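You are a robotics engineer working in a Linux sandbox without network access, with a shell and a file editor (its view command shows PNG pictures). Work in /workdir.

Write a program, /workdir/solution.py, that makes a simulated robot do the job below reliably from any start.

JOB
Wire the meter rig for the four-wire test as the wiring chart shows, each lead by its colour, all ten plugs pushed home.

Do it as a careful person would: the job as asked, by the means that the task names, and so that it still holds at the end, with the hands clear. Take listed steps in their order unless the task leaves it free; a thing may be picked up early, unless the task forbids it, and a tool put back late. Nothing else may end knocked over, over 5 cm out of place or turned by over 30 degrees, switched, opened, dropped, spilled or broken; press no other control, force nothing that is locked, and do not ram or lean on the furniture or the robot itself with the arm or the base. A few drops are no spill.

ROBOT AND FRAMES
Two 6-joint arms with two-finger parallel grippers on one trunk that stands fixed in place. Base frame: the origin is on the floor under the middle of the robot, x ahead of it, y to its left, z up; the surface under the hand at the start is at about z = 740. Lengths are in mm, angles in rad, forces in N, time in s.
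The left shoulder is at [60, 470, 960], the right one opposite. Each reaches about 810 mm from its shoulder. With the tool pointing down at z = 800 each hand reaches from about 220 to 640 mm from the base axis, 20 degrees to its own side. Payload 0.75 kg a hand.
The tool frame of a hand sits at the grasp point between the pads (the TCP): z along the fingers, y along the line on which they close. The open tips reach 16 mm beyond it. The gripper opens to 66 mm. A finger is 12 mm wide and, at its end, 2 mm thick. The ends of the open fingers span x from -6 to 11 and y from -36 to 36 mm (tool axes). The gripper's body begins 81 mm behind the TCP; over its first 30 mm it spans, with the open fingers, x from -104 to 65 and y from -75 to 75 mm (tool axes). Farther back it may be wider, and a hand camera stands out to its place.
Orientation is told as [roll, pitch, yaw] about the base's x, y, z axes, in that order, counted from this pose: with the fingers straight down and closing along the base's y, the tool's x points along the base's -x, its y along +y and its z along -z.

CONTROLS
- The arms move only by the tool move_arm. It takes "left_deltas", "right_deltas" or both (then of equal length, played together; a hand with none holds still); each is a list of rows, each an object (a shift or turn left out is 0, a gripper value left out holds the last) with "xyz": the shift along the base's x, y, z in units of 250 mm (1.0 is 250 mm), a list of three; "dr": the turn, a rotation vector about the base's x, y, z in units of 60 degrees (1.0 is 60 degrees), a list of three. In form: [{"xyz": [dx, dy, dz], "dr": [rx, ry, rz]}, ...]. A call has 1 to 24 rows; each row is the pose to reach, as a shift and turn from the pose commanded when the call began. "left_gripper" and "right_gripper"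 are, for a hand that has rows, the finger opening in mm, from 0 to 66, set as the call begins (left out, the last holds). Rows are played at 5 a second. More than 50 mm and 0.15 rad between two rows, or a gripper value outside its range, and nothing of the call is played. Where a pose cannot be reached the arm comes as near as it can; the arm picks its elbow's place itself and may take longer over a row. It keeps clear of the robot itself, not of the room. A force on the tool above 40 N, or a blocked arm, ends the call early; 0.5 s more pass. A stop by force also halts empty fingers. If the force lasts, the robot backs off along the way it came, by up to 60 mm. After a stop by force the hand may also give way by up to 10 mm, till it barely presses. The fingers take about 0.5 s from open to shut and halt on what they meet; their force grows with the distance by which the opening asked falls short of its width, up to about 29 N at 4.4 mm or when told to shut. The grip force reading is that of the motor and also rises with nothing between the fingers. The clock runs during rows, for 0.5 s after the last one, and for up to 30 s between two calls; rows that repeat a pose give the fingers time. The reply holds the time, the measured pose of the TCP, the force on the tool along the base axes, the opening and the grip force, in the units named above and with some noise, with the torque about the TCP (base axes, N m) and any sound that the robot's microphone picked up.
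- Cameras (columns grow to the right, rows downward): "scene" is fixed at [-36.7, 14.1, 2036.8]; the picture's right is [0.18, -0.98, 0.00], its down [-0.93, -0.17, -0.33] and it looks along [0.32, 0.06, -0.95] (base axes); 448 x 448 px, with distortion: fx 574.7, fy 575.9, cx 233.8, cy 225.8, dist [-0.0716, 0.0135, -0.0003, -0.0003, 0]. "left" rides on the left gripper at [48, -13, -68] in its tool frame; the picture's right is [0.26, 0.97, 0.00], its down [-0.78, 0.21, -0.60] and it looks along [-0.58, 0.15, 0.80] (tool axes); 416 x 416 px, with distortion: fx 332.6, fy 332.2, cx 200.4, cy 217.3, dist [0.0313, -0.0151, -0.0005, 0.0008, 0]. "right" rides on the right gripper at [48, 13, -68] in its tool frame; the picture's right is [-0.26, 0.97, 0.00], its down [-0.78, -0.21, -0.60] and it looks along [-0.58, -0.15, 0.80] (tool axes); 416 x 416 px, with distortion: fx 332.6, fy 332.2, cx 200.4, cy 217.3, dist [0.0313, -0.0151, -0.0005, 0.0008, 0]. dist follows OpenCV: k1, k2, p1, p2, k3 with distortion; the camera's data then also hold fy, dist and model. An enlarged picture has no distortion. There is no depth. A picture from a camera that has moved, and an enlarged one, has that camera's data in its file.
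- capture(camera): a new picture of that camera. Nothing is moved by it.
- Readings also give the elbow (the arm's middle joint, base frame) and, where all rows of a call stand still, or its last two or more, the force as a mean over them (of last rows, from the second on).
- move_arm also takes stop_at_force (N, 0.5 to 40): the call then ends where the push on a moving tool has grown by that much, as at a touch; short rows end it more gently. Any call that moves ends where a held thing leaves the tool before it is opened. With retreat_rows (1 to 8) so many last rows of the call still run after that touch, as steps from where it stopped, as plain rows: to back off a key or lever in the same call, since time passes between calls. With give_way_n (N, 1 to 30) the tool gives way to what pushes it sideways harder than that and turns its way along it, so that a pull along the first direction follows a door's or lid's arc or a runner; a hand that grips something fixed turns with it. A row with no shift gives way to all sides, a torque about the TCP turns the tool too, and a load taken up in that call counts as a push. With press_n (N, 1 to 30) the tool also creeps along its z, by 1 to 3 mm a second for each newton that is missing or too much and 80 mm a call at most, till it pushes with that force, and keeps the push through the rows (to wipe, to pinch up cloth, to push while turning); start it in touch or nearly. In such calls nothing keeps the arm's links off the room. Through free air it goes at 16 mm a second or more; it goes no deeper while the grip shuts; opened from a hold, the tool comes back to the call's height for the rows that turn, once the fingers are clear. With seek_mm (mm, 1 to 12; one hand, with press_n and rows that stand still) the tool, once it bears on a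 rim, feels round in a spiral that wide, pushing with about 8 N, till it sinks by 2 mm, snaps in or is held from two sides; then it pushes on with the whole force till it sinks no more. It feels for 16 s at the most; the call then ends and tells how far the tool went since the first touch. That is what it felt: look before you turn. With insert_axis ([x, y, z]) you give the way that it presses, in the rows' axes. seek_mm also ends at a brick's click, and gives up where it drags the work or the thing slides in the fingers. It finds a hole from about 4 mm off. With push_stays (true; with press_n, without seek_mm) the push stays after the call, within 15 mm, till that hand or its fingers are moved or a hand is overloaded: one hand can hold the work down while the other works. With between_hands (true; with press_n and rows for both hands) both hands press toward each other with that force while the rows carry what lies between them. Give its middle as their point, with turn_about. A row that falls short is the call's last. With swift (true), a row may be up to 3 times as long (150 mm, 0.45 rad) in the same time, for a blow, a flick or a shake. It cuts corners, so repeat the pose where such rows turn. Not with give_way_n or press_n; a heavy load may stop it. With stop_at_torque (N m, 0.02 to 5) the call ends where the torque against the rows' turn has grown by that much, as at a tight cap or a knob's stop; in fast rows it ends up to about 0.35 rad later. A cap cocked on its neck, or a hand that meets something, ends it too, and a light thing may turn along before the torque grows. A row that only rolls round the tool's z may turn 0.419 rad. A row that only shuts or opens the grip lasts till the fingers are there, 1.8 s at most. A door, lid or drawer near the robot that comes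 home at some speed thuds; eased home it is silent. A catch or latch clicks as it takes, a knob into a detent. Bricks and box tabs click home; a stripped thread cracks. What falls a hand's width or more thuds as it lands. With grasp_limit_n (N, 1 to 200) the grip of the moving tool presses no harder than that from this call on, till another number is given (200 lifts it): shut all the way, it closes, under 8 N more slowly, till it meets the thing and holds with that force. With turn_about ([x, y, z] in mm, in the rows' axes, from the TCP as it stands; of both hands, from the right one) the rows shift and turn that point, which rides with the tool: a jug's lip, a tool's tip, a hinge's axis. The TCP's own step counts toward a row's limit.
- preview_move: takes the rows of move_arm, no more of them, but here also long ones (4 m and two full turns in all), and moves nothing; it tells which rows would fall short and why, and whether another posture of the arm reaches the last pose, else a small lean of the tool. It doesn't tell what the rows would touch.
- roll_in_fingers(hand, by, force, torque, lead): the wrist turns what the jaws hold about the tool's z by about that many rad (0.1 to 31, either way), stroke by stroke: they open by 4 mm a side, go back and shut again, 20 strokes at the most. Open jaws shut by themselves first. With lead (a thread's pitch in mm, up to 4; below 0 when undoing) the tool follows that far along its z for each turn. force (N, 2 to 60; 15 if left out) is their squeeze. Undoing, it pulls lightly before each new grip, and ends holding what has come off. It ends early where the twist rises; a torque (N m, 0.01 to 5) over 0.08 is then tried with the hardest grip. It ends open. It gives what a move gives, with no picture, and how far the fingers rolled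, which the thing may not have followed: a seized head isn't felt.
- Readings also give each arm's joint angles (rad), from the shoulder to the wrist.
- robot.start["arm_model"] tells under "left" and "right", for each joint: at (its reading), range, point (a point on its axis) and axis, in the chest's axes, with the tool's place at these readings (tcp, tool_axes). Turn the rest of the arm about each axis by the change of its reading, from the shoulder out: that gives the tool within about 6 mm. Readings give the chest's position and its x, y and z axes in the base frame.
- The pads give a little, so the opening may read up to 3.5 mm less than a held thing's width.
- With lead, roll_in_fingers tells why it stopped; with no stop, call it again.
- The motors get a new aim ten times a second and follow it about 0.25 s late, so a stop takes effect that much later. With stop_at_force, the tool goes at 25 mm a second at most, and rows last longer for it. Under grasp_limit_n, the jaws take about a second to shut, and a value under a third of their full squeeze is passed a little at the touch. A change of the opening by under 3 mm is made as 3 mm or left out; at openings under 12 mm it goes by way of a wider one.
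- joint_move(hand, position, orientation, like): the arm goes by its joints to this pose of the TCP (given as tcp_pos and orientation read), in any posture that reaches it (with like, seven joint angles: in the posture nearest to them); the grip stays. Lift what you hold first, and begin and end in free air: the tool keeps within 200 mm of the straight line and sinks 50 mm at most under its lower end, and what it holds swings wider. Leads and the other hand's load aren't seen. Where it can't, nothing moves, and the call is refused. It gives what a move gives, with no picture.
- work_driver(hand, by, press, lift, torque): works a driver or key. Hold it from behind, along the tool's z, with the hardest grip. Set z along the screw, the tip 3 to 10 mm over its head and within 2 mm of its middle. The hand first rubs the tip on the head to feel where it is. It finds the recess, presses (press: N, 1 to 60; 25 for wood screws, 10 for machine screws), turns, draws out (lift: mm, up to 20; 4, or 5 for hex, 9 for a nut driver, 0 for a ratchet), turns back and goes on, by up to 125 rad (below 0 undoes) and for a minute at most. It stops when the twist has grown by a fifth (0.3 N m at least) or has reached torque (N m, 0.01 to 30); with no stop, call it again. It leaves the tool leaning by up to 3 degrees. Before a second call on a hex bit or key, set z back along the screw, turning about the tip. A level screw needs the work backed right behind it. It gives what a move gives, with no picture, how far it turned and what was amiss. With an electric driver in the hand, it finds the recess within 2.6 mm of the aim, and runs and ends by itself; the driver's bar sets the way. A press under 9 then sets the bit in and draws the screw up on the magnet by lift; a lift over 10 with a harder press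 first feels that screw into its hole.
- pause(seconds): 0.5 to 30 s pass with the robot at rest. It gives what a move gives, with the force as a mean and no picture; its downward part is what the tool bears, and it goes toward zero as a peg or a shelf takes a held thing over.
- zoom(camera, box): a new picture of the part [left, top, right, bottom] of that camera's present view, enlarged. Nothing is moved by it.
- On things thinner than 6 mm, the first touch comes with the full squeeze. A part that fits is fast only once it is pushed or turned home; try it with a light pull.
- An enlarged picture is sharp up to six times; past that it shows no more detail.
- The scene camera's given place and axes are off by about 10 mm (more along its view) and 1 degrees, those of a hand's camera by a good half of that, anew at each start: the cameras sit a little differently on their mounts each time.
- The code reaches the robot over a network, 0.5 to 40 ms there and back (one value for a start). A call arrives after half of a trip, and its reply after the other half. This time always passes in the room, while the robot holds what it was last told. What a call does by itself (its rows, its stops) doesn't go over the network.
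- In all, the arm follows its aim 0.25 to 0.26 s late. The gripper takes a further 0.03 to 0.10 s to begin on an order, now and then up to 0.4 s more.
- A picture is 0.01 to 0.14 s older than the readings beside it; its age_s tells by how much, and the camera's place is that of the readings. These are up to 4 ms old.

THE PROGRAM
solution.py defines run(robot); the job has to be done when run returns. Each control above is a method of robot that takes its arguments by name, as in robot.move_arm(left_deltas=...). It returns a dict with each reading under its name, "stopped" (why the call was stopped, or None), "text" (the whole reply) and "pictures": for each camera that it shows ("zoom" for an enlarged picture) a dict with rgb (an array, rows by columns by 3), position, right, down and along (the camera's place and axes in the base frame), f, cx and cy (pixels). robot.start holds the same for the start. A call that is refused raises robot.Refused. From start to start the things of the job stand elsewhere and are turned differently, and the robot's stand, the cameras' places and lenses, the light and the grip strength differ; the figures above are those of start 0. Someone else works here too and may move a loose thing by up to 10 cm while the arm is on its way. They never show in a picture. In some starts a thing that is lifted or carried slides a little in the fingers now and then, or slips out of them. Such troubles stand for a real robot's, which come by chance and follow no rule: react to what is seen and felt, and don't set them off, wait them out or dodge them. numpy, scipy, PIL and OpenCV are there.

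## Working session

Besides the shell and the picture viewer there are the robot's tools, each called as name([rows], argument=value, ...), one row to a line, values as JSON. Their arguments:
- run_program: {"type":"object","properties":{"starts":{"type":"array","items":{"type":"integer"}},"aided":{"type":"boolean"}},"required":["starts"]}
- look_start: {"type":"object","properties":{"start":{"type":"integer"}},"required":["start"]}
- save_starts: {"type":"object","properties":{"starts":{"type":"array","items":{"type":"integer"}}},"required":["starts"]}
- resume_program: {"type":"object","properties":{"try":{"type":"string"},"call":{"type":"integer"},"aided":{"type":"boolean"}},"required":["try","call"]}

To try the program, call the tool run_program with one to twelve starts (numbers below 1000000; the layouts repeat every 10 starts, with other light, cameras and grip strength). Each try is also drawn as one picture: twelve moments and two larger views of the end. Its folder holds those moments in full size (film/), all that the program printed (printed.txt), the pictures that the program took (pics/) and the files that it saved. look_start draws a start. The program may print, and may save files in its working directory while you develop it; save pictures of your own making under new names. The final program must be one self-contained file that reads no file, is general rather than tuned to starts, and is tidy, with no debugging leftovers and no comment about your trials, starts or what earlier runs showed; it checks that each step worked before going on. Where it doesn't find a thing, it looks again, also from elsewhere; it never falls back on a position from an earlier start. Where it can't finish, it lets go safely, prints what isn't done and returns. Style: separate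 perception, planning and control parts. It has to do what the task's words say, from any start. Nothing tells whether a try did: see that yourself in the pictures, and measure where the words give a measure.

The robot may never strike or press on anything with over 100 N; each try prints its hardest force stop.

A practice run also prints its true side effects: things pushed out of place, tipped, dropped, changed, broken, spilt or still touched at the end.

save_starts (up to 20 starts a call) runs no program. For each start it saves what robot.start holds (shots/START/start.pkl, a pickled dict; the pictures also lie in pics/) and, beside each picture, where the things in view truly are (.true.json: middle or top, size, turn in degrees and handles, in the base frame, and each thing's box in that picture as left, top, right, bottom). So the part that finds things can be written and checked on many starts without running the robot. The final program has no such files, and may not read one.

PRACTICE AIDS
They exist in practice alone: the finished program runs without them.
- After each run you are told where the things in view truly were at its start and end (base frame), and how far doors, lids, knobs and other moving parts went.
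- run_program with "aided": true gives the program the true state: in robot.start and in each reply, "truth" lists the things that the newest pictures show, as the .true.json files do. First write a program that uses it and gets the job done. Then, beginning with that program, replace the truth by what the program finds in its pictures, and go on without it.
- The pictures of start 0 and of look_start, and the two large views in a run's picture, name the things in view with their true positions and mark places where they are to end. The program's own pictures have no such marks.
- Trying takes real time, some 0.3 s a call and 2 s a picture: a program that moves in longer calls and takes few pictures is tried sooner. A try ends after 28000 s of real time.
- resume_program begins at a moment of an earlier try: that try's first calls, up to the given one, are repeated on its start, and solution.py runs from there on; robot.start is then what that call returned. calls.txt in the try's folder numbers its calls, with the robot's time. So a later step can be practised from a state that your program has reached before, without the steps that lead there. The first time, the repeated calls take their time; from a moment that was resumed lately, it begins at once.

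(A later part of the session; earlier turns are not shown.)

```bash
cd /workdir; cat src/70_work.py
```

```text
# ======================================================================
# Control: pushing a plug into a socket
# ======================================================================


class Insertion:
    """One hand's try at putting the plug that it holds into a socket.

    The arm is soft and gives under the push, and a plug that is askew by two degrees jams.
    """

    BORE_DEPTH, DETENT, SAG = 6.5, 3.5, 0.4
    RIM_PUSH, USUAL_PUSH, HARDEST_PUSH, SWAY, BOB = 9.0, 16.0, 22.0, 4.0, 1.2
    HIGHEST_READING, LONGEST_LEAD = 35.0, 72.0

    def __init__(self, hand, held, seat, axes):
        self.hand, self.held, self.seat, self.axes = hand, held, shifted(seat, -self.SAG * Z), axes
        self.tip, self.pin, self.axis = apply(held, PLUG_TIP), apply(held, 0.5 * PLUG_TIP), axes[:, 0]
        self.pinch = apply(held, apply(inverse(held), FINGERTIP) * X)
        slanted = axes.T @ (self.axis + 0.45 * unit((seat[:3, 3] - hand.model.kinematics.points[0]) * (X + Y)))
        self.slant = slanted[1] / slanted[0]

    def place(self, point):
        """Where a point of the tool frame is from the mouth of the socket, along the rig's axes."""
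        return self.axes.T @ (apply(self.hand.pose, point) - self.seat[:3, 3])

    def give(self, point):
        return self.axes.T @ self.hand.compliance(point, self.hand.pose)[:3] @ self.axes

    def leaning(self, depth):
        """The tool pose with the pin's tip at that depth, leaned so that the push will set it straight."""
        push = self.USUAL_PUSH * self.axes @ (1.0, self.slant, 0.0)
        twist = self.hand.compliance(self.tip, self.seat @ inverse(self.held))[3:] @ push
        at_tip = pose_of(turn(twist) @ self.seat[:3, :3], self.seat[:3, 3] + depth * self.axis)
        return along(at_tip, -PIN_LENGTH) @ inverse(self.held)

    def line_up(self):
        self.hand.move(self.leaning(-20.0))
        for out in (13.0, 7.0, 2.0):
            self.hand.slide(-self.axes @ (self.place(self.tip) + out * X), self.tip)

    def enter(self):
        """Feel the tip into the socket; returns the force reading of free travel, or None if it meets the rim."""
        hand, give, first = self.hand, self.give(self.tip)[:, 0], self.place(self.tip)[0]
        command, trim, free = np.zeros(3), np.zeros(3), [hand.force]
        for _ in range(20):
            place = self.place(self.tip)
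            force = max(0.0, command[0] - place[0] + first) / give[0]
            debug(f'   enter {place[0] - PIN_LENGTH:.1f} N {force:.1f}', place[1:], hand.force, debug_truth(hand))
            if place[0] > self.BORE_DEPTH:
                return np.mean(free[-3:], axis=0)
            if place[0] < 1.5:
                free.append(hand.force)
            trim[1:] -= 0.6 * place[1:] * (force < 2.0)
            advance = max(2.0, 0.8 * give[0] * (force > 1.0))
            wanted = np.r_[command[0] + advance, give[1:] * (force + 0.5 * advance / give[0])] + trim
            if force > self.RIM_PUSH or hand.press(self.axes @ (wanted - command)):
                break
            command = wanted
        debug('  rim')
        return None

    def drive(self, free, level, most_stalls=13):
        """Push harder and harder with the plug level, then sway and bob till it runs true; returns whether it snapped in."""
        hand, give, stalls = self.hand, self.give(self.pin), 0
        hand.has_heard("snap")
        for _ in range(40):
            force = self.axes.T @ (free - hand.force)
            high = self.place(self.pinch)[2] - level + self.BOB * np.sin(0.5 * stalls)
            debug(f'   push {self.place(self.tip)[0] - PIN_LENGTH:.1f} N {force[0]:.1f}', np.r_[force[1:], self.place(self.pinch)[2], high], hand.force, round(hand.lead), hand.heard, debug_truth(hand))
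            if "snap" in hand.heard or stalls > most_stalls or abs(high) > 4.0:
                break
            room = min(self.HARDEST_PUSH - force[0], self.HIGHEST_READING - np.linalg.norm(hand.force),
                       (self.LONGEST_LEAD - hand.lead) / 3.0)
            stalls += bool(stalls or room < 2.0)
            more, aside = min(0.7 * room, 1.5), self.slant * force[0] + self.SWAY * np.sin(stalls) - force[1]
            shift = self.axes @ give @ (more, self.slant * more + np.clip(0.7 * aside, -3.5, 3.5), 0.0)
            sink = np.clip(1.8 * high, -1.5 * (force[0] > 13.0), 2.5)
            if hand.press(shift - sink * Z):
                break
        debug('  pushed', f'N {force[0]:.1f}', hand.force, np.linalg.norm(hand.force).round(1), hand.heard, 'bend', hand.angles[2].round(2), 'sways', stalls, hand.reply['stopped'] and 'STOP')
        hand.unload(self.pin)
        return hand.has_heard("snap")

    def regrip(self):
        """Let the plug right itself in the socket and take it anew; returns the free force reading and the pinch's height."""
        hand, depth = self.hand, min(self.place(self.tip)[0], PIN_LENGTH - self.DETENT)
        hand.grip(PICK_GAP)
        hand.relax()
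        hand.move(self.leaning(depth - 8.0))
        for back in (5.0, 2.0, 0.0):
            hand.slide(self.axes @ ((depth - back) * X - self.place(self.tip)), self.tip)
        free = hand.force
        hand.grip(0.0, rows=4)
        return free, self.place(self.pinch)[2]

    def push_home(self, free=None):
        """Push the plug on from part way in; returns whether it snapped in."""
        if free is not None and self.drive(free, np.clip(1.3 - 1.06 * self.hand.angles[2], -0.8, 0.2)):
            return True
        for lower in (0.0, 0.7):
            free, level = self.regrip()
            if self.hand.holds_plug and self.drive(free, level - lower):
                return True
        return False

    def pull_out(self):
        """Draw the plug straight back, clear of the socket; returns whether it came."""
        hand = self.hand
        hand.unload(self.tip)
        while self.place(self.tip)[0] > 4.0:
            if (np.linalg.norm(hand.force) > self.HIGHEST_READING - 6.0 or hand.lead > self.LONGEST_LEAD - 10.0
                    or hand.press(self.axes @ (self.give(self.tip) @ (-1.5, -1.5 * self.slant, 0.0) - X))):
                hand.unload(self.tip)
                return False
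        hand.relax()
        hand.slide(-self.axes @ (self.place(self.tip) + 28.0 * X), self.tip, pace=6.0)
        return True


# ======================================================================
# Control: the job
# ======================================================================


class Wirer:
    """Takes the plugs to their sockets, one checked step at a time."""

    LIFT, LANE = 58.0, 85.0
    ORBITS = (0.5, 0.0, -0.45, 0.15)
    AIMS = ((0.0, 0.0), (0.0, -0.6), (1.5, 0.0), (-1.5, 0.0), (0.0, 1.4), (0.0, -1.8))
    CORD_DRAG, PLUG_DRAG = 14.0, 40.0
    MOST_STEPS, MOST_FAILURES, MOST_TUGS, MOST_PUSHES, MOST_DABS = 70, 4, 10, 3, 6

    def __init__(self, bench, wiring):
        self.bench, self.wiring, self.calibration = bench, wiring, bench.calibration
        self.planner = Planner(bench.calibration, wiring, bench.seated)
        self.pushes, self.missed = Counter(), 0

    def grasp(self, hand, plug, view=None):
        found = self.planner.grasp(hand.side, plug, view)
        if not found:
            raise Trouble(f"the {hand.side} hand cannot take the {plug.colour} plug")
        return found[0]

    def approach(self, hand, plug):
        """Hover over a loose plug until two pictures agree on how it lies; returns it and the last view."""
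        pictures, grasp = [], self.grasp(hand, plug)
        for orbit in self.ORBITS:
            hand.travel(self.planner.hover(hand.side, plug, grasp, orbit), gap=WIDE_GAP)
            seen, view = self.bench.look_again(hand, plug)
            if not seen:
                continue
            pictures.append(view.picture)
            exact = fit_lying_plug(pictures[-2:], seen) if len(pictures) > 1 else None
            if exact:
                return exact, view
            found = self.planner.grasp(hand.side, seen)
            plug, grasp = (seen, found[0]) if found else (plug, grasp)
        raise Trouble(f"the pictures do not agree on how the {plug.colour} plug lies")

    def lower(self, hand, tool, gap):
        """Lower the open fingers to a tool pose; returns whether they got there."""
        place = apply(tool, FINGERTIP)
        hand.move(shifted(tool, 60.0 * Z), shifted(tool, 40.0 * Z), gap=gap, hold=1)
        hand.move(shifted(tool, 22.0 * Z))
        for up in (12.0, 4.0, 0.0):
            hand.slide(place + up * Z - apply(hand.pose, FINGERTIP), FINGERTIP)
            debug_if(apply(hand.pose, FINGERTIP)[2] > place[2] + up + 3.0, '  high', up, apply(hand.pose, FINGERTIP)[2] - place[2] - up, hand.force)
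            if apply(hand.pose, FINGERTIP)[2] > place[2] + up + 5.5:
                return False
        way = hand.bring(FINGERTIP, place, 1.3, tries=2)
        debug('  down', way, hand.force)
        return np.linalg.norm(way) <= 3.5

    def close_on(self, hand, colour, tool):
        """Take hold of a plug; after a failure, with the fingers less open so that they fit in beside it."""
        if not self.lower(hand, tool, PICK_GAP - 5.0 * (self.planner.failures(colour) % 2)):
            raise Trouble(f"the fingers do not get down to the {colour} plug")
        hand.grip(0.0, rows=4)
        debug('  gap', hand.gap)
        if not hand.holds_plug:
            raise Trouble(f"the fingers shut to {hand.gap:.1f} mm instead of on the {colour} plug")

    def lift(self, hand, plug, way):
        """Raise a plug that has just been gripped, first drawing it along the mat from under what is over it."""
        way = max(way, self.planner.way_from_under_plugs(plug), key=np.linalg.norm)
        if way.any():
            hand.slide(4.0 * Z)
            hand.slide(way, pace=7.0)
        hand.slide((self.LIFT - 4.0 * way.any()) * Z, hold=1)

    def carry(self, hand, held, goal):
        """Take the plug to a pose by way of the lane before the rig, high enough to clear all plugs."""
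        rig, route = self.calibration.rig, []
        for pose in (hand.pose @ held, goal):
            ahead, _, up = apply(inverse(rig), pose[:3, 3])
            way = min(0.0, -self.LANE - ahead), 0.0, RIG_FOOT + BODY_HALF + self.LIFT - up
            route.append(shifted(pose, rig[:3, :3] @ way))
        above = shifted(goal, (route[1][2, 3] - goal[2, 3]) * Z)
        hand.move(*(pose @ inverse(held) for pose in (*route, above, goal)), pace=18.0, hold=1, most_drag=self.PLUG_DRAG)

    def withdraw(self, hand, distance=55.0):
        """Open the fingers a little and draw them back along themselves."""
        hand.grip(PICK_GAP)
        hand.relax()
        hand.slide(-15.0 * hand.pose[:3, 2], pace=8.0)
        hand.move(shifted(hand.pose, (distance - 15.0) * Z), hold=1)

    def lay_down(self, hand, held, place):
        self.carry(hand, held, shifted(place, 22.0 * Z))
        middle = apply(held, PLUG_MIDDLE)
        for up in (10.0, 2.0):
            hand.slide(apply(place, PLUG_MIDDLE) + up * Z - apply(hand.pose, middle), middle)
        self.withdraw(hand, Planner.HOVER)

    def leave_in(self, hand, socket, snapped):
        """Let go of a plug in a socket; one that has not just snapped in is looked at."""
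        colour = self.wiring[socket]
        if snapped:
            self.bench.seated[socket] = 0.0
            self.bench.snapped.add(socket)
            self.planner.forgive(colour)
        self.withdraw(hand)
        if not snapped:
            self.bench.see_socket(hand, socket, colour)

    def finish(self, insertion, socket, free=None):
        """Push home a plug that is part way in, or else draw it out; returns whether the hand has left it in."""
        snapped = insertion.push_home(free)
        if not snapped and insertion.hand.holds_plug and insertion.pull_out():
            self.bench.seated.pop(socket, None)
            return False
        self.leave_in(insertion.hand, socket, snapped)
        return True

    def plug_in(self, hand, socket, held):
        """Carry the held plug to its socket and push it home; returns None then, else how it is held."""
        axes = self.calibration.rig[:3, :3]
        for aim in (None, *self.AIMS):
            seen, ridden = self.bench.see_held(hand, self.wiring[socket], held)
            debug_if(ridden, '  RIDDEN')
            seat = None if seen is None or ridden else self.planner.seat(hand.side, socket, seen)
            held = held if seen is None else seen
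            if seat is None:
                break
            if aim is None:
                self.carry(hand, held, along(seat, -46.0))
                continue
            insertion = Insertion(hand, held, shifted(seat, axes[:, 1:] @ aim), axes)
            insertion.line_up()
            free = insertion.enter()
            if free is not None:
                return None if self.finish(insertion, socket, free) else held
            insertion.pull_out()
        return held

    def had_better_tug(self, colour, cover):
        """Whether lifting a covered plug would strain a lead that is plugged in, and its cord is still to be tried."""
        return (any(self.planner.is_anchored(other) for other in (cover.front | cover.rear) - {colour})
                and self.planner.failures(colour) < self.MOST_FAILURES and len(self.planner.pinched) < self.MOST_TUGS // 2)

    def take_step(self, hand, step):
        """Pick a loose plug up, and plug it in or lay it down elsewhere."""
        colour = step.plug.colour
        plug, view = self.approach(hand, step.plug)
        grasp = self.grasp(hand, plug, view)
        tool, cover = plug.pose @ tool_on_plug(grasp), view.cover(plug)
        way = self.planner.way_from_under_cords(hand.side, tool, plug, cover)
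        debug('  grasp', np.degrees(grasp[:2]), float(grasp[2]), grasp[3], pose_step(plug.pose) * DEG, 'OVERLAID' * bool(cover.front or cover.rear), cover, way)
        if way is None and self.had_better_tug(colour, cover):
            self.planner.setbacks[colour, hand.side] += self.MOST_FAILURES
            raise Trouble(f"the {colour} plug lies under a lead that is plugged in")
        self.close_on(hand, colour, tool)
        held = squared(inverse(hand.pose) @ plug.pose)
        self.planner.note_moved(colour)
        self.lift(hand, plug, np.zeros(3) if way is None else way)
        if step.socket is None:
            seen, _ = self.bench.see_held(hand, colour, held)
            held = held if seen is None else seen
        else:
            held = self.plug_in(hand, step.socket, held)
            if held is None:
                return
        place = self.planner.resting_place(step, held, hand.pose, self.bench.loose, self.bench.views)
        if place is None:
            raise Trouble(f"there is no place to lay the {colour} plug down")
        debug('  lay', pose_step(place) * DEG)
        self.lay_down(hand, held, place)
        if step.socket is not None:
            raise Trouble(f"the {colour} plug did not go into its socket")

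    def push_again(self, hand, push):
        """Take hold of a plug that stands out of its socket and push it home, or else put it in anew."""
        socket, colour = push.socket, self.wiring[push.socket]
        self.pushes[socket] += 1
        held = inverse(tool_on_plug(PLAIN_GRASP))
        seat = self.planner.seat(hand.side, socket, held)
        if seat is None:
            raise Trouble(f"the {hand.side} hand cannot reach the {colour} plug in its socket")
        insertion = Insertion(hand, held, seat, self.calibration.rig[:3, :3])
        tool = insertion.leaning(PIN_LENGTH - self.bench.seated[socket])
        hand.travel(shifted(tool, Planner.HOVER * Z))
        self.close_on(hand, colour, tool)
        if socket in self.bench.snapped:
            self.leave_in(hand, socket, insertion.drive(*insertion.regrip(), most_stalls=3))
        elif not self.finish(insertion, socket) and self.plug_in(hand, socket, held) is not None:
            raise Trouble(f"the {colour} plug did not go home")

    def tug(self, hand, tug):
        """Draw a plug into the open by its cord, as far as it comes with ease."""
        self.planner.forgive(tug.colour)
        hand.travel(shifted(tug.pinch, Planner.HOVER * Z))
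        self.lower(hand, tug.pinch, CORD_GAP)
        hand.grip(0.0, rows=4)
        debug('  gap', hand.gap)
        raised = shifted(hand.pose, (-20.0, 0.0, 50.0))
        hand.move(raised, shifted(tug.goal, 50.0 * Z), shifted(tug.goal, 15.0 * Z), pace=6.0, most_drag=self.CORD_DRAG)
        self.withdraw(hand, Planner.HOVER)

    def dab(self, hand, dab):
        """Lever a plug that is wedged on a fingertip off against the mat."""
        hand.travel(shifted(dab.tool, Planner.HOVER * Z), gap=0.0)
        for up in (35.0, 20.0, 8.0, 0.0):
            hand.slide(apply(dab.tool, FINGERTIP) + up * Z - apply(hand.pose, FINGERTIP), FINGERTIP, pace=4.0)
        self.withdraw(hand, Planner.HOVER)

    def let_go(self, hand):
        """Leave in its socket or put down on the mat whatever is still held, and raise the hand."""
        hand.relax()
        ahead, aside, up = apply(inverse(self.calibration.rig) @ hand.pose, FINGERTIP)
        if hand.holds_plug:
            socket = np.argmin(np.abs(np.subtract(SOCKET_Y, aside)))
            if ahead > -BODY_LENGTH and np.hypot(aside - SOCKET_Y[socket], up) < BODY_HALF:
                return self.leave_in(hand, socket, snapped=False)
            if up > RIG_FOOT + 14.0:
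                with suppress(Trouble):
                    hand.slide(min(0.0, -self.LANE - ahead) * self.calibration.rig[:3, 0])
                    hand.slide((RIG_FOOT + 10.0 - up) * Z)
        self.withdraw(hand, Planner.HOVER)
        for _ in range(3):  # a cord that has caught round the fingers drops off only as they rise
            if hand.pose[2, 3] < TABLE_Z + 180.0 and self.planner.bend(hand.side, shifted(hand.pose, 35.0 * Z)) > 0.4:
                hand.move(shifted(hand.pose, 35.0 * Z))

    def empty_sockets(self):
        return [socket for socket in range(len(self.wiring)) if socket not in self.bench.seated]

    def to_push_again(self):
        return [socket for socket in self.bench.seated
                if not self.bench.is_home(socket) and self.pushes[socket] < self.MOST_PUSHES]

    def missing(self):
        """How many of the plugs that are still loose have not been made out for sure."""
        seen = Counter(plug.colour for plug in self.bench.loose if plug.score >= SURE_SCORE)
        debug('loose', *(f'{p.colour[:3]}({middle_of(p)[0]:.0f},{middle_of(p)[1]:.0f},{np.degrees(heading_of(p.pose)):.0f};{p.score:.2f})' for p in self.bench.loose))
        return (Counter(self.wiring[socket] for socket in self.empty_sockets()) - seen).total()

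    def next_step(self):
        """The step that what has been seen calls for, and whether it has not failed too often."""
        crossings = sum((view.crossings() for view in self.bench.views), Counter())
        debug('cross', {f'{a[:3]}>{b[:3]}': int(n - crossings[b, a]) for (a, b), n in crossings.items() if n - crossings[b, a] > 8})
        step = self.planner.next_step(self.bench.loose, crossings)
        return step, bool(step) and self.planner.failures(step.plug.colour) < self.MOST_FAILURES

    def next_tug(self, colours, step):
        """A tug at a lead whose plug cannot be found or taken; None if there is none to try."""
        bench, planner = self.bench, self.planner
        traces = trace_cords([view.picture for view in bench.views], self.calibration)
        for colour in sorted(colours, key=lambda colour: (-planner.failures(colour), colour)):
            stuck = [plug for plug in ([step.plug] if step else []) + bench.loose if plug.colour == colour][:1]
            tug = len(planner.pinched) < self.MOST_TUGS and planner.tug(colour, stuck, traces)
            if tug:
                return tug
        return None

    def choose(self):
        """The method to go on with, the lead it deals with and its plan; None if there is none."""
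        bench, planner = self.bench, self.planner
        for socket in self.to_push_again():
            return self.push_again, self.wiring[socket], Push(socket, planner.servers(socket)[0])
        empty = self.empty_sockets()
        colours = {self.wiring[socket] for socket in empty}
        if not empty:
            return None
        debug_tag('survey')
        bench.survey(colours)
        missed_before, self.missed = self.missed, self.missing()
        step, promising = self.next_step() if self.missed <= missed_before else (None, False)
        if not promising:
            debug_tag('search')
            for side, hand in bench.hands.items():
                dab = planner.dabs < self.MOST_DABS and bench.is_fouled(hand) and planner.dab(side, bench.views)
                if dab:
                    self.missed = 0
                    return self.dab, None, dab
            bench.search(colours)
            self.missed = self.missing()
            step, promising = self.next_step()
        if not promising:
            bench.inspect(empty, self.wiring)
            if self.empty_sockets() != empty:
                return self.choose()
            tug = self.next_tug(colours, step)
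            if tug:
                return self.tug, tug.colour, tug
        return step and (self.take_step, step.plug.colour, step)

    def go_on(self):
        """Take the next step; returns whether there was one."""
        popped = any([hand.has_heard("pop") for hand in self.bench.hands.values()])
        if popped or not (self.empty_sockets() or self.to_push_again()):
            debug_tag('inspect')
            self.bench.inspect(list(self.bench.seated), self.wiring)
        choice = self.choose()
        if not choice:
            return False
        method, colour, plan = choice
        debug('STEP', method.__name__, colour, *((middle_of(plan.plug)[:2].round(), plan[1:]) if isinstance(plan, Step) else plan if isinstance(plan, Push) else (plan.side, pose_step(plan.tool) * DEG) if isinstance(plan, Dab) else (plan.side, pose_step(plan.pinch)[:2].round(), pose_step(plan.goal)[:2].round())))
        debug_tag('step')
        hand = self.bench.hands[plan.side]
        try:
            method(hand, plan)
        except MISHAPS as trouble:
            debug('TROUBLE', trouble, '' if isinstance(trouble, Trouble) else 'EXCEPTION')
            print(f"Letting go, for {trouble}.")
            self.planner.setbacks[colour, plan.side] += 1
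            self.let_go(hand)
        self.bench.park(hand)
        return True

    def wire(self):
        for _ in range(self.MOST_STEPS):
            try:
                if not self.go_on():
                    return
            except MISHAPS as trouble:
                debug('TROUBLE2', trouble, '' if isinstance(trouble, Trouble) else 'EXCEPTION')
                print(f"Clearing the hands, for {trouble}.")
                self.bench.clear_hands()
```

```bash
cd /workdir; cat src/00_head.py src/50_hand.py src/60_bench.py src/80_run.py
```

```text
"""Wire the meter rig for the four-wire test with five patch leads.

Lengths are in mm and angles in rad; a pose is a 4 x 4 matrix in the base frame.
A plug's frame sits on the front of its body with x along the pin. The rig's frame
sits mid-way along the row of sockets with x into them, y to the left and z up.
"""

from collections import Counter, namedtuple
from contextlib import suppress
from itertools import permutations, product

import cv2
import numpy as np
from scipy.ndimage import map_coordinates, median_filter
from scipy.spatial import ConvexHull
from scipy.spatial.transform import Rotation

SIDES = {"left": 1.0, "right": -1.0}
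FINGERS_DOWN = np.diag([-1.0, 1.0, -1.0])
ELBOW_STRAIGHT = 0.21
WIDEST_HEADING = 1.95
PICTURE_SIZE = 416
EDGES_PER_CLUE = 6.0
TABLE_Z = 740.0
STAND_EDGE, STAND_TOP = 190.0, 835.0

# A finger's end in the tool frame.
TIP_Z, TIP_FRONT, TIP_REAR, TIP_THICKNESS = 15.1, -1.3, 8.7, 1.7
FINGERTIP = np.array([(TIP_FRONT + TIP_REAR) / 2, 0.0, TIP_Z])
WIDE_GAP, PICK_GAP, CORD_GAP = 66.0, 22.0, 16.0

# The plugs.
BODY_LENGTH, BODY_HALF, PIN_LENGTH, PLUG_LENGTH = 32.0, 6.0, 16.5, 42.2
CORD_LENGTH, CORD_RADIUS = 390.0, 1.6

# The rig: its sockets from left to right, and the heights of its top and foot over them.
SOCKET_Y = (213.0, 173.0, 111.0, 71.0, 9.0, -31.0, -71.0, -111.0, -173.0, -213.0)
RED_SOCKETS = (1, 2, 4, 5, 8)
RIG_TOP, RIG_FOOT, RIG_DEPTH, RIG_HALF = 22.0, -34.0, 110.0, 241.0
SOCKET_Z = TABLE_Z - RIG_FOOT
MAT_HALF = 390.0
# ======================================================================
# Control: one hand
# ======================================================================


class Trouble(Exception):
    """A step did not work."""


MISHAPS = (Trouble, ValueError, RuntimeError, cv2.error)  # the others come from a fit that has no solution


class Hand:
    """Moves one hand to true poses, leading each joint by the lag of its friction."""

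    ROW_TURN, ROWS = 0.11, 24
    LAG = np.array([0.001, 0.0125, 0.005, 0.002, 0.002, 0.002])
    SAG = np.array([0.0, 0.017, 0.011, 0.0, 0.0, 0.0])

    def __init__(self, robot, side, model):
        self.robot, self.side, self.model = robot, side, model
        self.heard = ""
        self.read(robot.start)
        self.aim = self.angles.copy()

    def read(self, reply):
        self.reported = reported_tool(reply, self.side)
        rounded = np.array(reply[f"{self.side}_joint angles"])[Kinematics.MOVING]
        self.angles = self.model.kinematics.solve(self.reported, rounded)[0]
        self.gap = reply[f"{self.side}_finger_gap"]
        self.force = np.array(reply[f"{self.side}_ft_force"])
        self.heard += str(reply.get("heard") or "")
        debug_set(self, reply)

    def has_heard(self, sound):
        """Whether that sound was heard since this was last asked."""
        heard, self.heard = sound in self.heard, self.heard.replace(sound, "")
        return heard

    @property
    def pose(self):
        return self.model.tool(self.angles)

    def look(self, box=(0, 0, PICTURE_SIZE, PICTURE_SIZE)):
        """A picture of that part of the hand camera's view."""
        try:
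            data = self.robot.zoom(camera=self.side, box=[int(edge) for edge in box])["pictures"]["zoom"]
        except self.robot.Refused as refusal:
            raise Trouble(f"a picture of the {self.side} camera was refused: {refusal}") from refusal
        return HandPicture(data, self.model, self.angles, self.gap)

    @property
    def holds_plug(self):
        return 7.5 <= self.gap <= 13.3

    def look_closely(self, size=PICTURE_SIZE // 2):
        """The whole view in four enlarged parts."""
        return [self.look((left, top, left + size, top + size))
                for left, top in product((0, PICTURE_SIZE - size), repeat=2)]

    def look_at(self, points):
        """An enlarged picture of these points."""
        lens = self.robot.start["pictures"][self.side]
        local = apply(inverse(self.pose @ self.model.mount), points)
        pixels = local[:, :2] / np.maximum(local[:, 2:], 1.0) * lens["f"] + (lens["cx"], lens["cy"])
        pixels = np.clip(pixels, 0, PICTURE_SIZE)
        size = np.clip(np.ptp(pixels, axis=0).max(), PICTURE_SIZE // 5, PICTURE_SIZE).round()
        corner = np.clip((pixels.min(0) + pixels.max(0) - size) / 2, 0, PICTURE_SIZE - size).round()
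        return self.look(np.r_[corner, corner + size])

    def send(self, steps, gap=None, **options):
        """Play rows of shift and turn; returns why the call was stopped, if it was."""
        options[f"{self.side}_deltas"] = [{"xyz": (step[:3] / 250.0).tolist(), "dr": (step[3:] * 3 / np.pi).tolist()}
                                          for step in steps]
        if gap is not None:
            options[f"{self.side}_gripper"] = float(gap)
        try:
            reply = self.robot.move_arm(**options)
        except self.robot.Refused as refusal:
            raise Trouble(f"a move of the {self.side} arm was refused: {refusal}") from refusal
        self.read(reply)
        if reply["stopped"]:
            self.relax()
        return reply["stopped"]

    def command(self, aim):
        """The pose that the robot is told for the joints to sag to these readings."""
        return self.model.kinematics.forward(aim - self.SAG)

    def path(self, poses, pace):
        """Joint angles along straight lines through the poses, slowing down toward the last."""
        path, start = [self.angles], self.pose
        for end in poses:
            gap = pose_gap(start, end)
            count = int(np.ceil(max(np.linalg.norm(gap[:3]) / pace, np.linalg.norm(gap[3:]) / self.ROW_TURN, 1e-6)))
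            shares = np.arange(1, count + 1) / count
            if end is poses[-1] and count > 1:
                shares = np.r_[shares[:-1], 1.0 - 0.3 / count, 1.0]
            for share in shares:
                angles, miss = self.model.solve(blend(start, end, share), path[-1])
                if miss > 1.0:
                    raise Trouble(f"the {self.side} arm cannot reach {end[:3, 3].round()}")
                path.append(angles)
            start = end

    def move(self, *poses, pace=30.0, hold=0, gap=None, most_drag=None):
        """Go through the poses in free air; with most_drag, by short stretches and only while nothing holds the hand back."""
        path = self.path(poses, pace)
        slack, aims = np.clip(self.aim - self.angles, -self.LAG, self.LAG), []
        for before, angles in zip(path, path[1:]):
            slack = np.clip(slack + 10.0 * (angles - before), -self.LAG, self.LAG)
            aims.append(angles + slack)
        aims += aims[-1:] * hold
        rows = 2 if most_drag else self.ROWS
        for first in range(0, len(aims), rows):
            chunk = aims[first:first + rows]
            stopped = self.send([pose_gap(self.command(self.aim), self.command(aim)) for aim in chunk], gap)
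            if stopped:
                raise Trouble(f"the {self.side} arm was stopped: {stopped}")
            self.aim = chunk[-1]
            drag = np.linalg.norm(pose_gap(self.pose, self.model.tool(path[:first + rows + 1][-1]))[:3])
            debug_if(most_drag and drag > 12, '   drag', drag.round(), self.pose[:3, 3].round(), self.force)
            if most_drag and drag > most_drag:
                raise Trouble(f"something holds the {self.side} hand back")
        self.aim = self.angles + slack

    def travel(self, pose, gap=None):
        """Go to a far pose, turning the wrist the way that stays within its range."""
        first, last = tool_heading(self.pose), tool_heading(pose)
        middle = pose_of(tool_rotation((first + last) / 2, 0.2), blend(self.pose, pose, 0.5)[:3, 3])
        route = (middle, pose) if abs(last - first) > 2.0 else (pose,)
        self.move(*route, hold=1, gap=gap)

    def point_jacobian(self, point, angles):
        """How a point of the tool frame shifts and turns with each joint."""
        tool, jacobian = self.model.kinematics.jacobian(angles + self.model.offsets)
        return np.vstack([jacobian[:3] + np.cross(jacobian[3:].T, tool[:3, :3] @ point).T, jacobian[3:]])

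    def compliance(self, point, pose):
        """How far a point of the tool frame shifts and turns for each newton along the base axes, at a tool pose."""
        jacobian = self.point_jacobian(point, self.model.solve(pose, self.angles)[0])
        return jacobian / Kinematics.STIFFNESS @ jacobian[:3].T

    def slide(self, shift, point=(0.0, 0.0, 0.0), pace=10.0, hold=0, gap=None):
        """Shift a point of the tool frame in free air. Rows that do not turn are played more exactly."""
        jacobian = self.point_jacobian(point, self.angles)
        to_joints, to_point = np.linalg.inv(jacobian)[:, :3], jacobian[:3]
        start, command = self.aim - self.angles, np.array(shift, float)
        for _ in range(60):
            slack = np.clip(start + to_joints @ command, -self.LAG, self.LAG)
            command += 0.7 * (shift - to_point @ (start + to_joints @ command - slack))
        count = min(int(np.linalg.norm(shift) / pace) + 1, self.ROWS - hold)
        shares = np.r_[np.arange(1, count + 1) / count, np.ones(hold)]
        stopped = self.send([np.r_[command - (1.0 - share) * np.asarray(shift), np.zeros(3)] for share in shares], gap)
        if stopped:
            raise Trouble(f"the {self.side} arm was stopped: {stopped}")
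        self.aim = self.angles + slack

    def press(self, shift, rows=1):
        """Shift the command while the hand is in touch with something; returns why it was stopped, if it was."""
        aim = self.model.solve(shifted(self.model.tool(self.aim), shift), self.aim)[0]
        stopped = self.send([np.r_[shift, np.zeros(3)] * (row + 1) / rows for row in range(rows)])
        if not stopped:
            self.aim = aim
        return stopped

    @property
    def lead(self):
        """How far the command lies from where the hand is."""
        return np.linalg.norm(pose_gap(self.pose, self.model.tool(self.aim))[:3])

    def unload(self, point):
        """Take back the push on a point of the tool frame."""
        self.press(self.compliance(point, self.pose)[:3] @ self.force, rows=2)

    def relax(self):
        """Take the pose that the hand is in as its command."""
        self.aim = self.angles.copy()

    def grip(self, gap, rows=3, **options):
        self.send([np.zeros(6)] * rows, gap, **options)

    def bring(self, point, place, within, tries=3):
        """Slide a point of the tool frame to a place; returns what is left of the way."""
        for attempt in range(tries + 1):
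            way = place - apply(self.pose, point)
            if np.linalg.norm(way) < within or attempt == tries:
                return way
            self.slide(way, point)
# ======================================================================
# Control: looking round the bench
# ======================================================================


def side_pose(side, x, y, z, heading=0.0, pitch=0.0, roll=0.0):
    """A tool pose given in degrees for the left hand, mirrored for the right one."""
    sign = SIDES[side]
    return pose_of(tool_rotation(*np.radians([sign * heading, pitch, -sign * roll])), (x, sign * y, z))


class Bench:
    """Both hands, and what their cameras and ears have found out.

    seated tells for each socket with a plug in it how far that plug stands out;
    clean holds for each hand a picture of its fingers with nothing on them.
    """

    LOOKOUT = (405, 360, 1060, -95, -15)
    OTHER_VIEWS = ((400, 70, 950, -8, 0), (300, 110, 960, -8, -12), (330, 330, 980, -8, -12), (440, 310, 960, -8, -8))
    FINGER_VIEWS = ((400, 330, 980, 17, 35), (400, 380, 1020, 35, 50), (380, 330, 900, 0, -15))
    SEARCH_VIEWS = ((330, 70, 950, -12, 17), (350, 160, 920, -9, 14), (380, 280, 950, -30, 14))
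    RIG_VIEWS = ((-90, 150, 90, 0, 15, 0), (-50, 190, 55, -20, 25, 0), (-40, 110, 110, 20, 5, 0),
                 (-130, 60, 60, -25, 20, 0), (-45, 30, 55, 0, 25, 20), (-45, -40, 55, 0, 25, 30),
                 (-140, -20, 70, 10, 30, 5), (-45, 100, 50, 0, 15, 25), (-65, 180, 50, 0, 15, 0))
    SOCKET_VIEWS = ((-45, 10, 60, 0, 12, 10), (-70, 30, 65, -15, 15, 10), (-35, 0, 75, 10, 10, 20))
    CHART_VIEWS = ((380, 100, 1020, -17, 60), (380, 130, 1020, -33, 52), (400, 120, 1030, -20, 42), (380, 60, 1020, -3, 60))
    SURELY_HOME, HOME_WITHIN, CATCH_WITHIN = 0.3, 0.8, 4.5

    def __init__(self, robot):
        self.calibration = Calibration(robot.start)
        self.hands = {side: Hand(robot, side, self.calibration.arms[side]) for side in SIDES}
        self.seated, self.snapped, self.loose, self.views, self.clean = {}, set(), [], [], {}

    def park(self, hand):
        middle = 0.0 if self.calibration.rig is None else self.calibration.rig[1, 3]
        hand.travel(shifted(side_pose(hand.side, *self.LOOKOUT), middle * Y))
        hand.grip(WIDE_GAP)

    def clear_hands(self):
        """Open the fingers and take both hands up and away, as far as they will go."""
        for hand in self.hands.values():
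            for _ in range(3):
                with suppress(Trouble):
                    if hand.pose[2, 3] < SOCKET_Z + 100.0:
                        hand.relax()
                        hand.grip(max(hand.gap, PICK_GAP))
                        hand.slide(-60.0 * hand.pose[:3, 2])
                    self.park(hand)
                    break

    def calibrate(self):
        for hand in self.hands.values():
            self.see_fingers(hand)
        for hand in self.hands.values():
            self.search_rig(hand)
            self.see_rig(hand)
            self.park(hand)

    def see_fingers(self, hand):
        for view in self.FINGER_VIEWS:
            hand.move(side_pose(hand.side, *view), gap=WIDE_GAP, hold=1)
            self.clean[hand.side] = hand.look()
            fit = fit_fingers(self.clean[hand.side], hand.look_closely(), hand.gap, hand.model.mount)
            debug('fingers', hand.side, fit and (fit.found, fit.share))
            if fit:
                return self.calibration.add_fingers(hand.side, fit)
        raise Trouble(f"the {hand.side} camera does not show its fingers")

    def is_fouled(self, hand):
        """Whether a lead has got stuck on the fingers."""
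        clean = self.clean[hand.side]
        for _ in range(2):
            hand.travel(hand.model.tool(clean.angles), gap=WIDE_GAP)
        fouled = hangs_on_fingers(hand.look(), clean)
        debug('fouled', hand.side, fouled)
        self.park(hand)
        return fouled

    def search_rig(self, hand):
        for view in self.SEARCH_VIEWS:
            hand.move(side_pose(hand.side, *view), hold=2)
            details = hand.look_closely()
            fit = find_rig(hand.look(), details)
            debug('search', hand.side, fit and (fit.found, fit.share))
            if fit:
                self.calibration.add_sighting(hand.side, details[0], fit)
                return self.calibration.solve()
        raise Trouble(f"the {hand.side} camera does not find the rig")

    def see_rig(self, hand):
        """Sight the rig from many postures, which tells the joints' offsets."""
        calibration = self.calibration
        for view in self.RIG_VIEWS:
            pose = shifted(calibration.rig @ side_pose(hand.side, *view), -0.7 * calibration.rig[1, 3] * Y)
            angles, miss = hand.model.solve(pose, hand.angles)
            if miss > 0.1 or angles[2] < 0.7:
                debug('skip', view)
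                continue
            hand.move(pose, hold=2)
            details = hand.look_closely()
            hand.model.note_mount(hand.reported, details[0].told)
            fit = fit_rig(details, calibration.rig, 7.0) or fit_rig(details, calibration.rig, 16.0)
            debug(' view', fit and (fit.found, round(fit.share, 2)))
            if fit:
                calibration.add_sighting(hand.side, details[0], fit)
                calibration.solve()
        debug('offsets', np.degrees(hand.model.offsets), 'rig', pose_step(calibration.rig) * [1, 1, 1, 57.3, 57.3, 57.3])

    def read_wiring(self):
        """The colour of the lead that belongs in each socket."""
        for hand in self.hands.values():
            for view in self.CHART_VIEWS:
                hand.travel(side_pose(hand.side, *view))
                wiring = read_chart(hand.look(), self.calibration.rig)
                if wiring:
                    self.park(hand)
                    return wiring
            self.park(hand)
        raise Trouble("the wiring chart cannot be read")

    def mat_view(self, picture, *bounds):
        solids = [Solid(apply(self.calibration.rig, RIG_BOX))]
        solids += [Solid(apply(self.seated_pose(socket), np.vstack([PLUG_BODY.corners, PLUG_RELIEF.corners])))
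                   for socket in self.seated]
        return MatView(picture, self.calibration, solids, *bounds)

    def possible(self, plugs):
        """The plugs without those that would lie inside the rig."""
        into = inverse(self.calibration.rig)
        return [plug for plug in plugs
                if box_distance(apply(into @ plug.pose, 0.5 * PLUG_TIP), RIG_BOX.min(0), RIG_BOX.max(0)) > -3.0]

    def survey(self, colours):
        """Find the loose plugs from both lookouts."""
        self.views = [self.mat_view(picture) for hand in self.hands.values() for picture in hand.look_closely(244)]
        self.loose = self.possible(distinct([plug for view in self.views for plug in view.plugs(colours)]))

    def search(self, colours):
        """Look for more loose plugs from other places."""
        for hand in self.hands.values():
            for view in self.OTHER_VIEWS:
                hand.travel(side_pose(hand.side, *view))
                self.views.append(self.mat_view(hand.look()))
                self.loose = self.possible(distinct(self.loose + self.views[-1].plugs(colours)))
            self.park(hand)

    def look_again(self, hand, plug):
        """A close look at a loose plug: the plug as it seems to lie now, if it is seen, and the view of it."""
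        middle = middle_of(plug)
        for picture in (lambda: hand.look_at(middle + box_corners((-50, -50, 0), (50, 50, 12))), hand.look):
            view = self.mat_view(picture(), middle[:2] - 150.0, middle[:2] + 150.0)
            near = [(seen.score - np.linalg.norm(middle_of(seen) - middle) / 100.0, seen)
                    for seen in self.possible(view.plugs([plug.colour], 0.4, PROPPED_PITCHES))]
            likeness, seen = max(near, key=lambda pair: pair[0], default=(0.0, None))
            if likeness > 0.33:
                return seen, view
        return None, None

    def see_held(self, hand, colour, held):
        """The pose of the plug in the tool frame, or None if it is not made out; and whether a cord rides on its pin."""
        if not hand.holds_plug:
            raise Trouble(f"the {colour} plug is not in the fingers")
        picture = hand.look_at(apply(hand.pose @ held, PLUG_BOX))
        seen = fit_held_plug(picture, colour, held, hand.gap)
        return seen, seen is not None and cord_on_pin(picture, colour, seen)

    def see_socket(self, hand, socket, colour, views=()):
        """Note what is in a socket, as seen from where the hand is, or from as many of these views as it takes."""
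        seat, outs = self.calibration.socket(socket), []
        for view in views or (None,):
            if view:
                hand.travel(seat @ side_pose(hand.side, *view), gap=WIDE_GAP)
            plug = fit_seated_plug(hand.look_at(apply(seat, PLUG_BOX * 1.2)), colour, seat)
            if plug:
                outs.append(-apply(inverse(seat), plug.pose[:3, 3])[0])
                if np.mean(outs) < self.SURELY_HOME:
                    break
        self.seated.pop(socket, None)
        if outs:
            self.seated[socket] = np.median(outs)
        if views and self.seated.get(socket, np.inf) > self.CATCH_WITHIN:
            self.snapped.discard(socket)

    def inspect(self, sockets, wiring):
        """See what is in these sockets, each with the nearer hand."""
        for hand in self.hands.values():
            sign = SIDES[hand.side]
            own = [socket for socket in sockets if sign * self.calibration.socket(socket)[1, 3] > 0]
            for socket in sorted(own, key=lambda socket: sign * socket):
                self.see_socket(hand, socket, wiring[socket], self.SOCKET_VIEWS)
            if own:
                self.park(hand)

    def seated_pose(self, socket):
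        return along(self.calibration.socket(socket), -self.seated[socket])

    def is_home(self, socket):
        """Whether a plug has snapped into the socket and is not seen to stand out."""
        return socket in self.snapped and self.seated.get(socket, np.inf) < self.HOME_WITHIN
def run(robot):
    bench = Bench(robot)
    debug_keep(bench)
    try:
        bench.calibrate()
        wiring = bench.read_wiring()
    except MISHAPS as trouble:
        bench.clear_hands()
        print(f"Not done: no lead is plugged in, for {trouble}.")
        return
    Wirer(bench, wiring).wire()
    bench.clear_hands()
    undone = [socket for socket in range(len(wiring)) if not bench.is_home(socket)]
    for socket in undone:
        print(f"Not done: no {wiring[socket]} plug is known to be home in socket {socket + 1} from the left.")
    if not undone:
        print("All ten plugs are home.")
```

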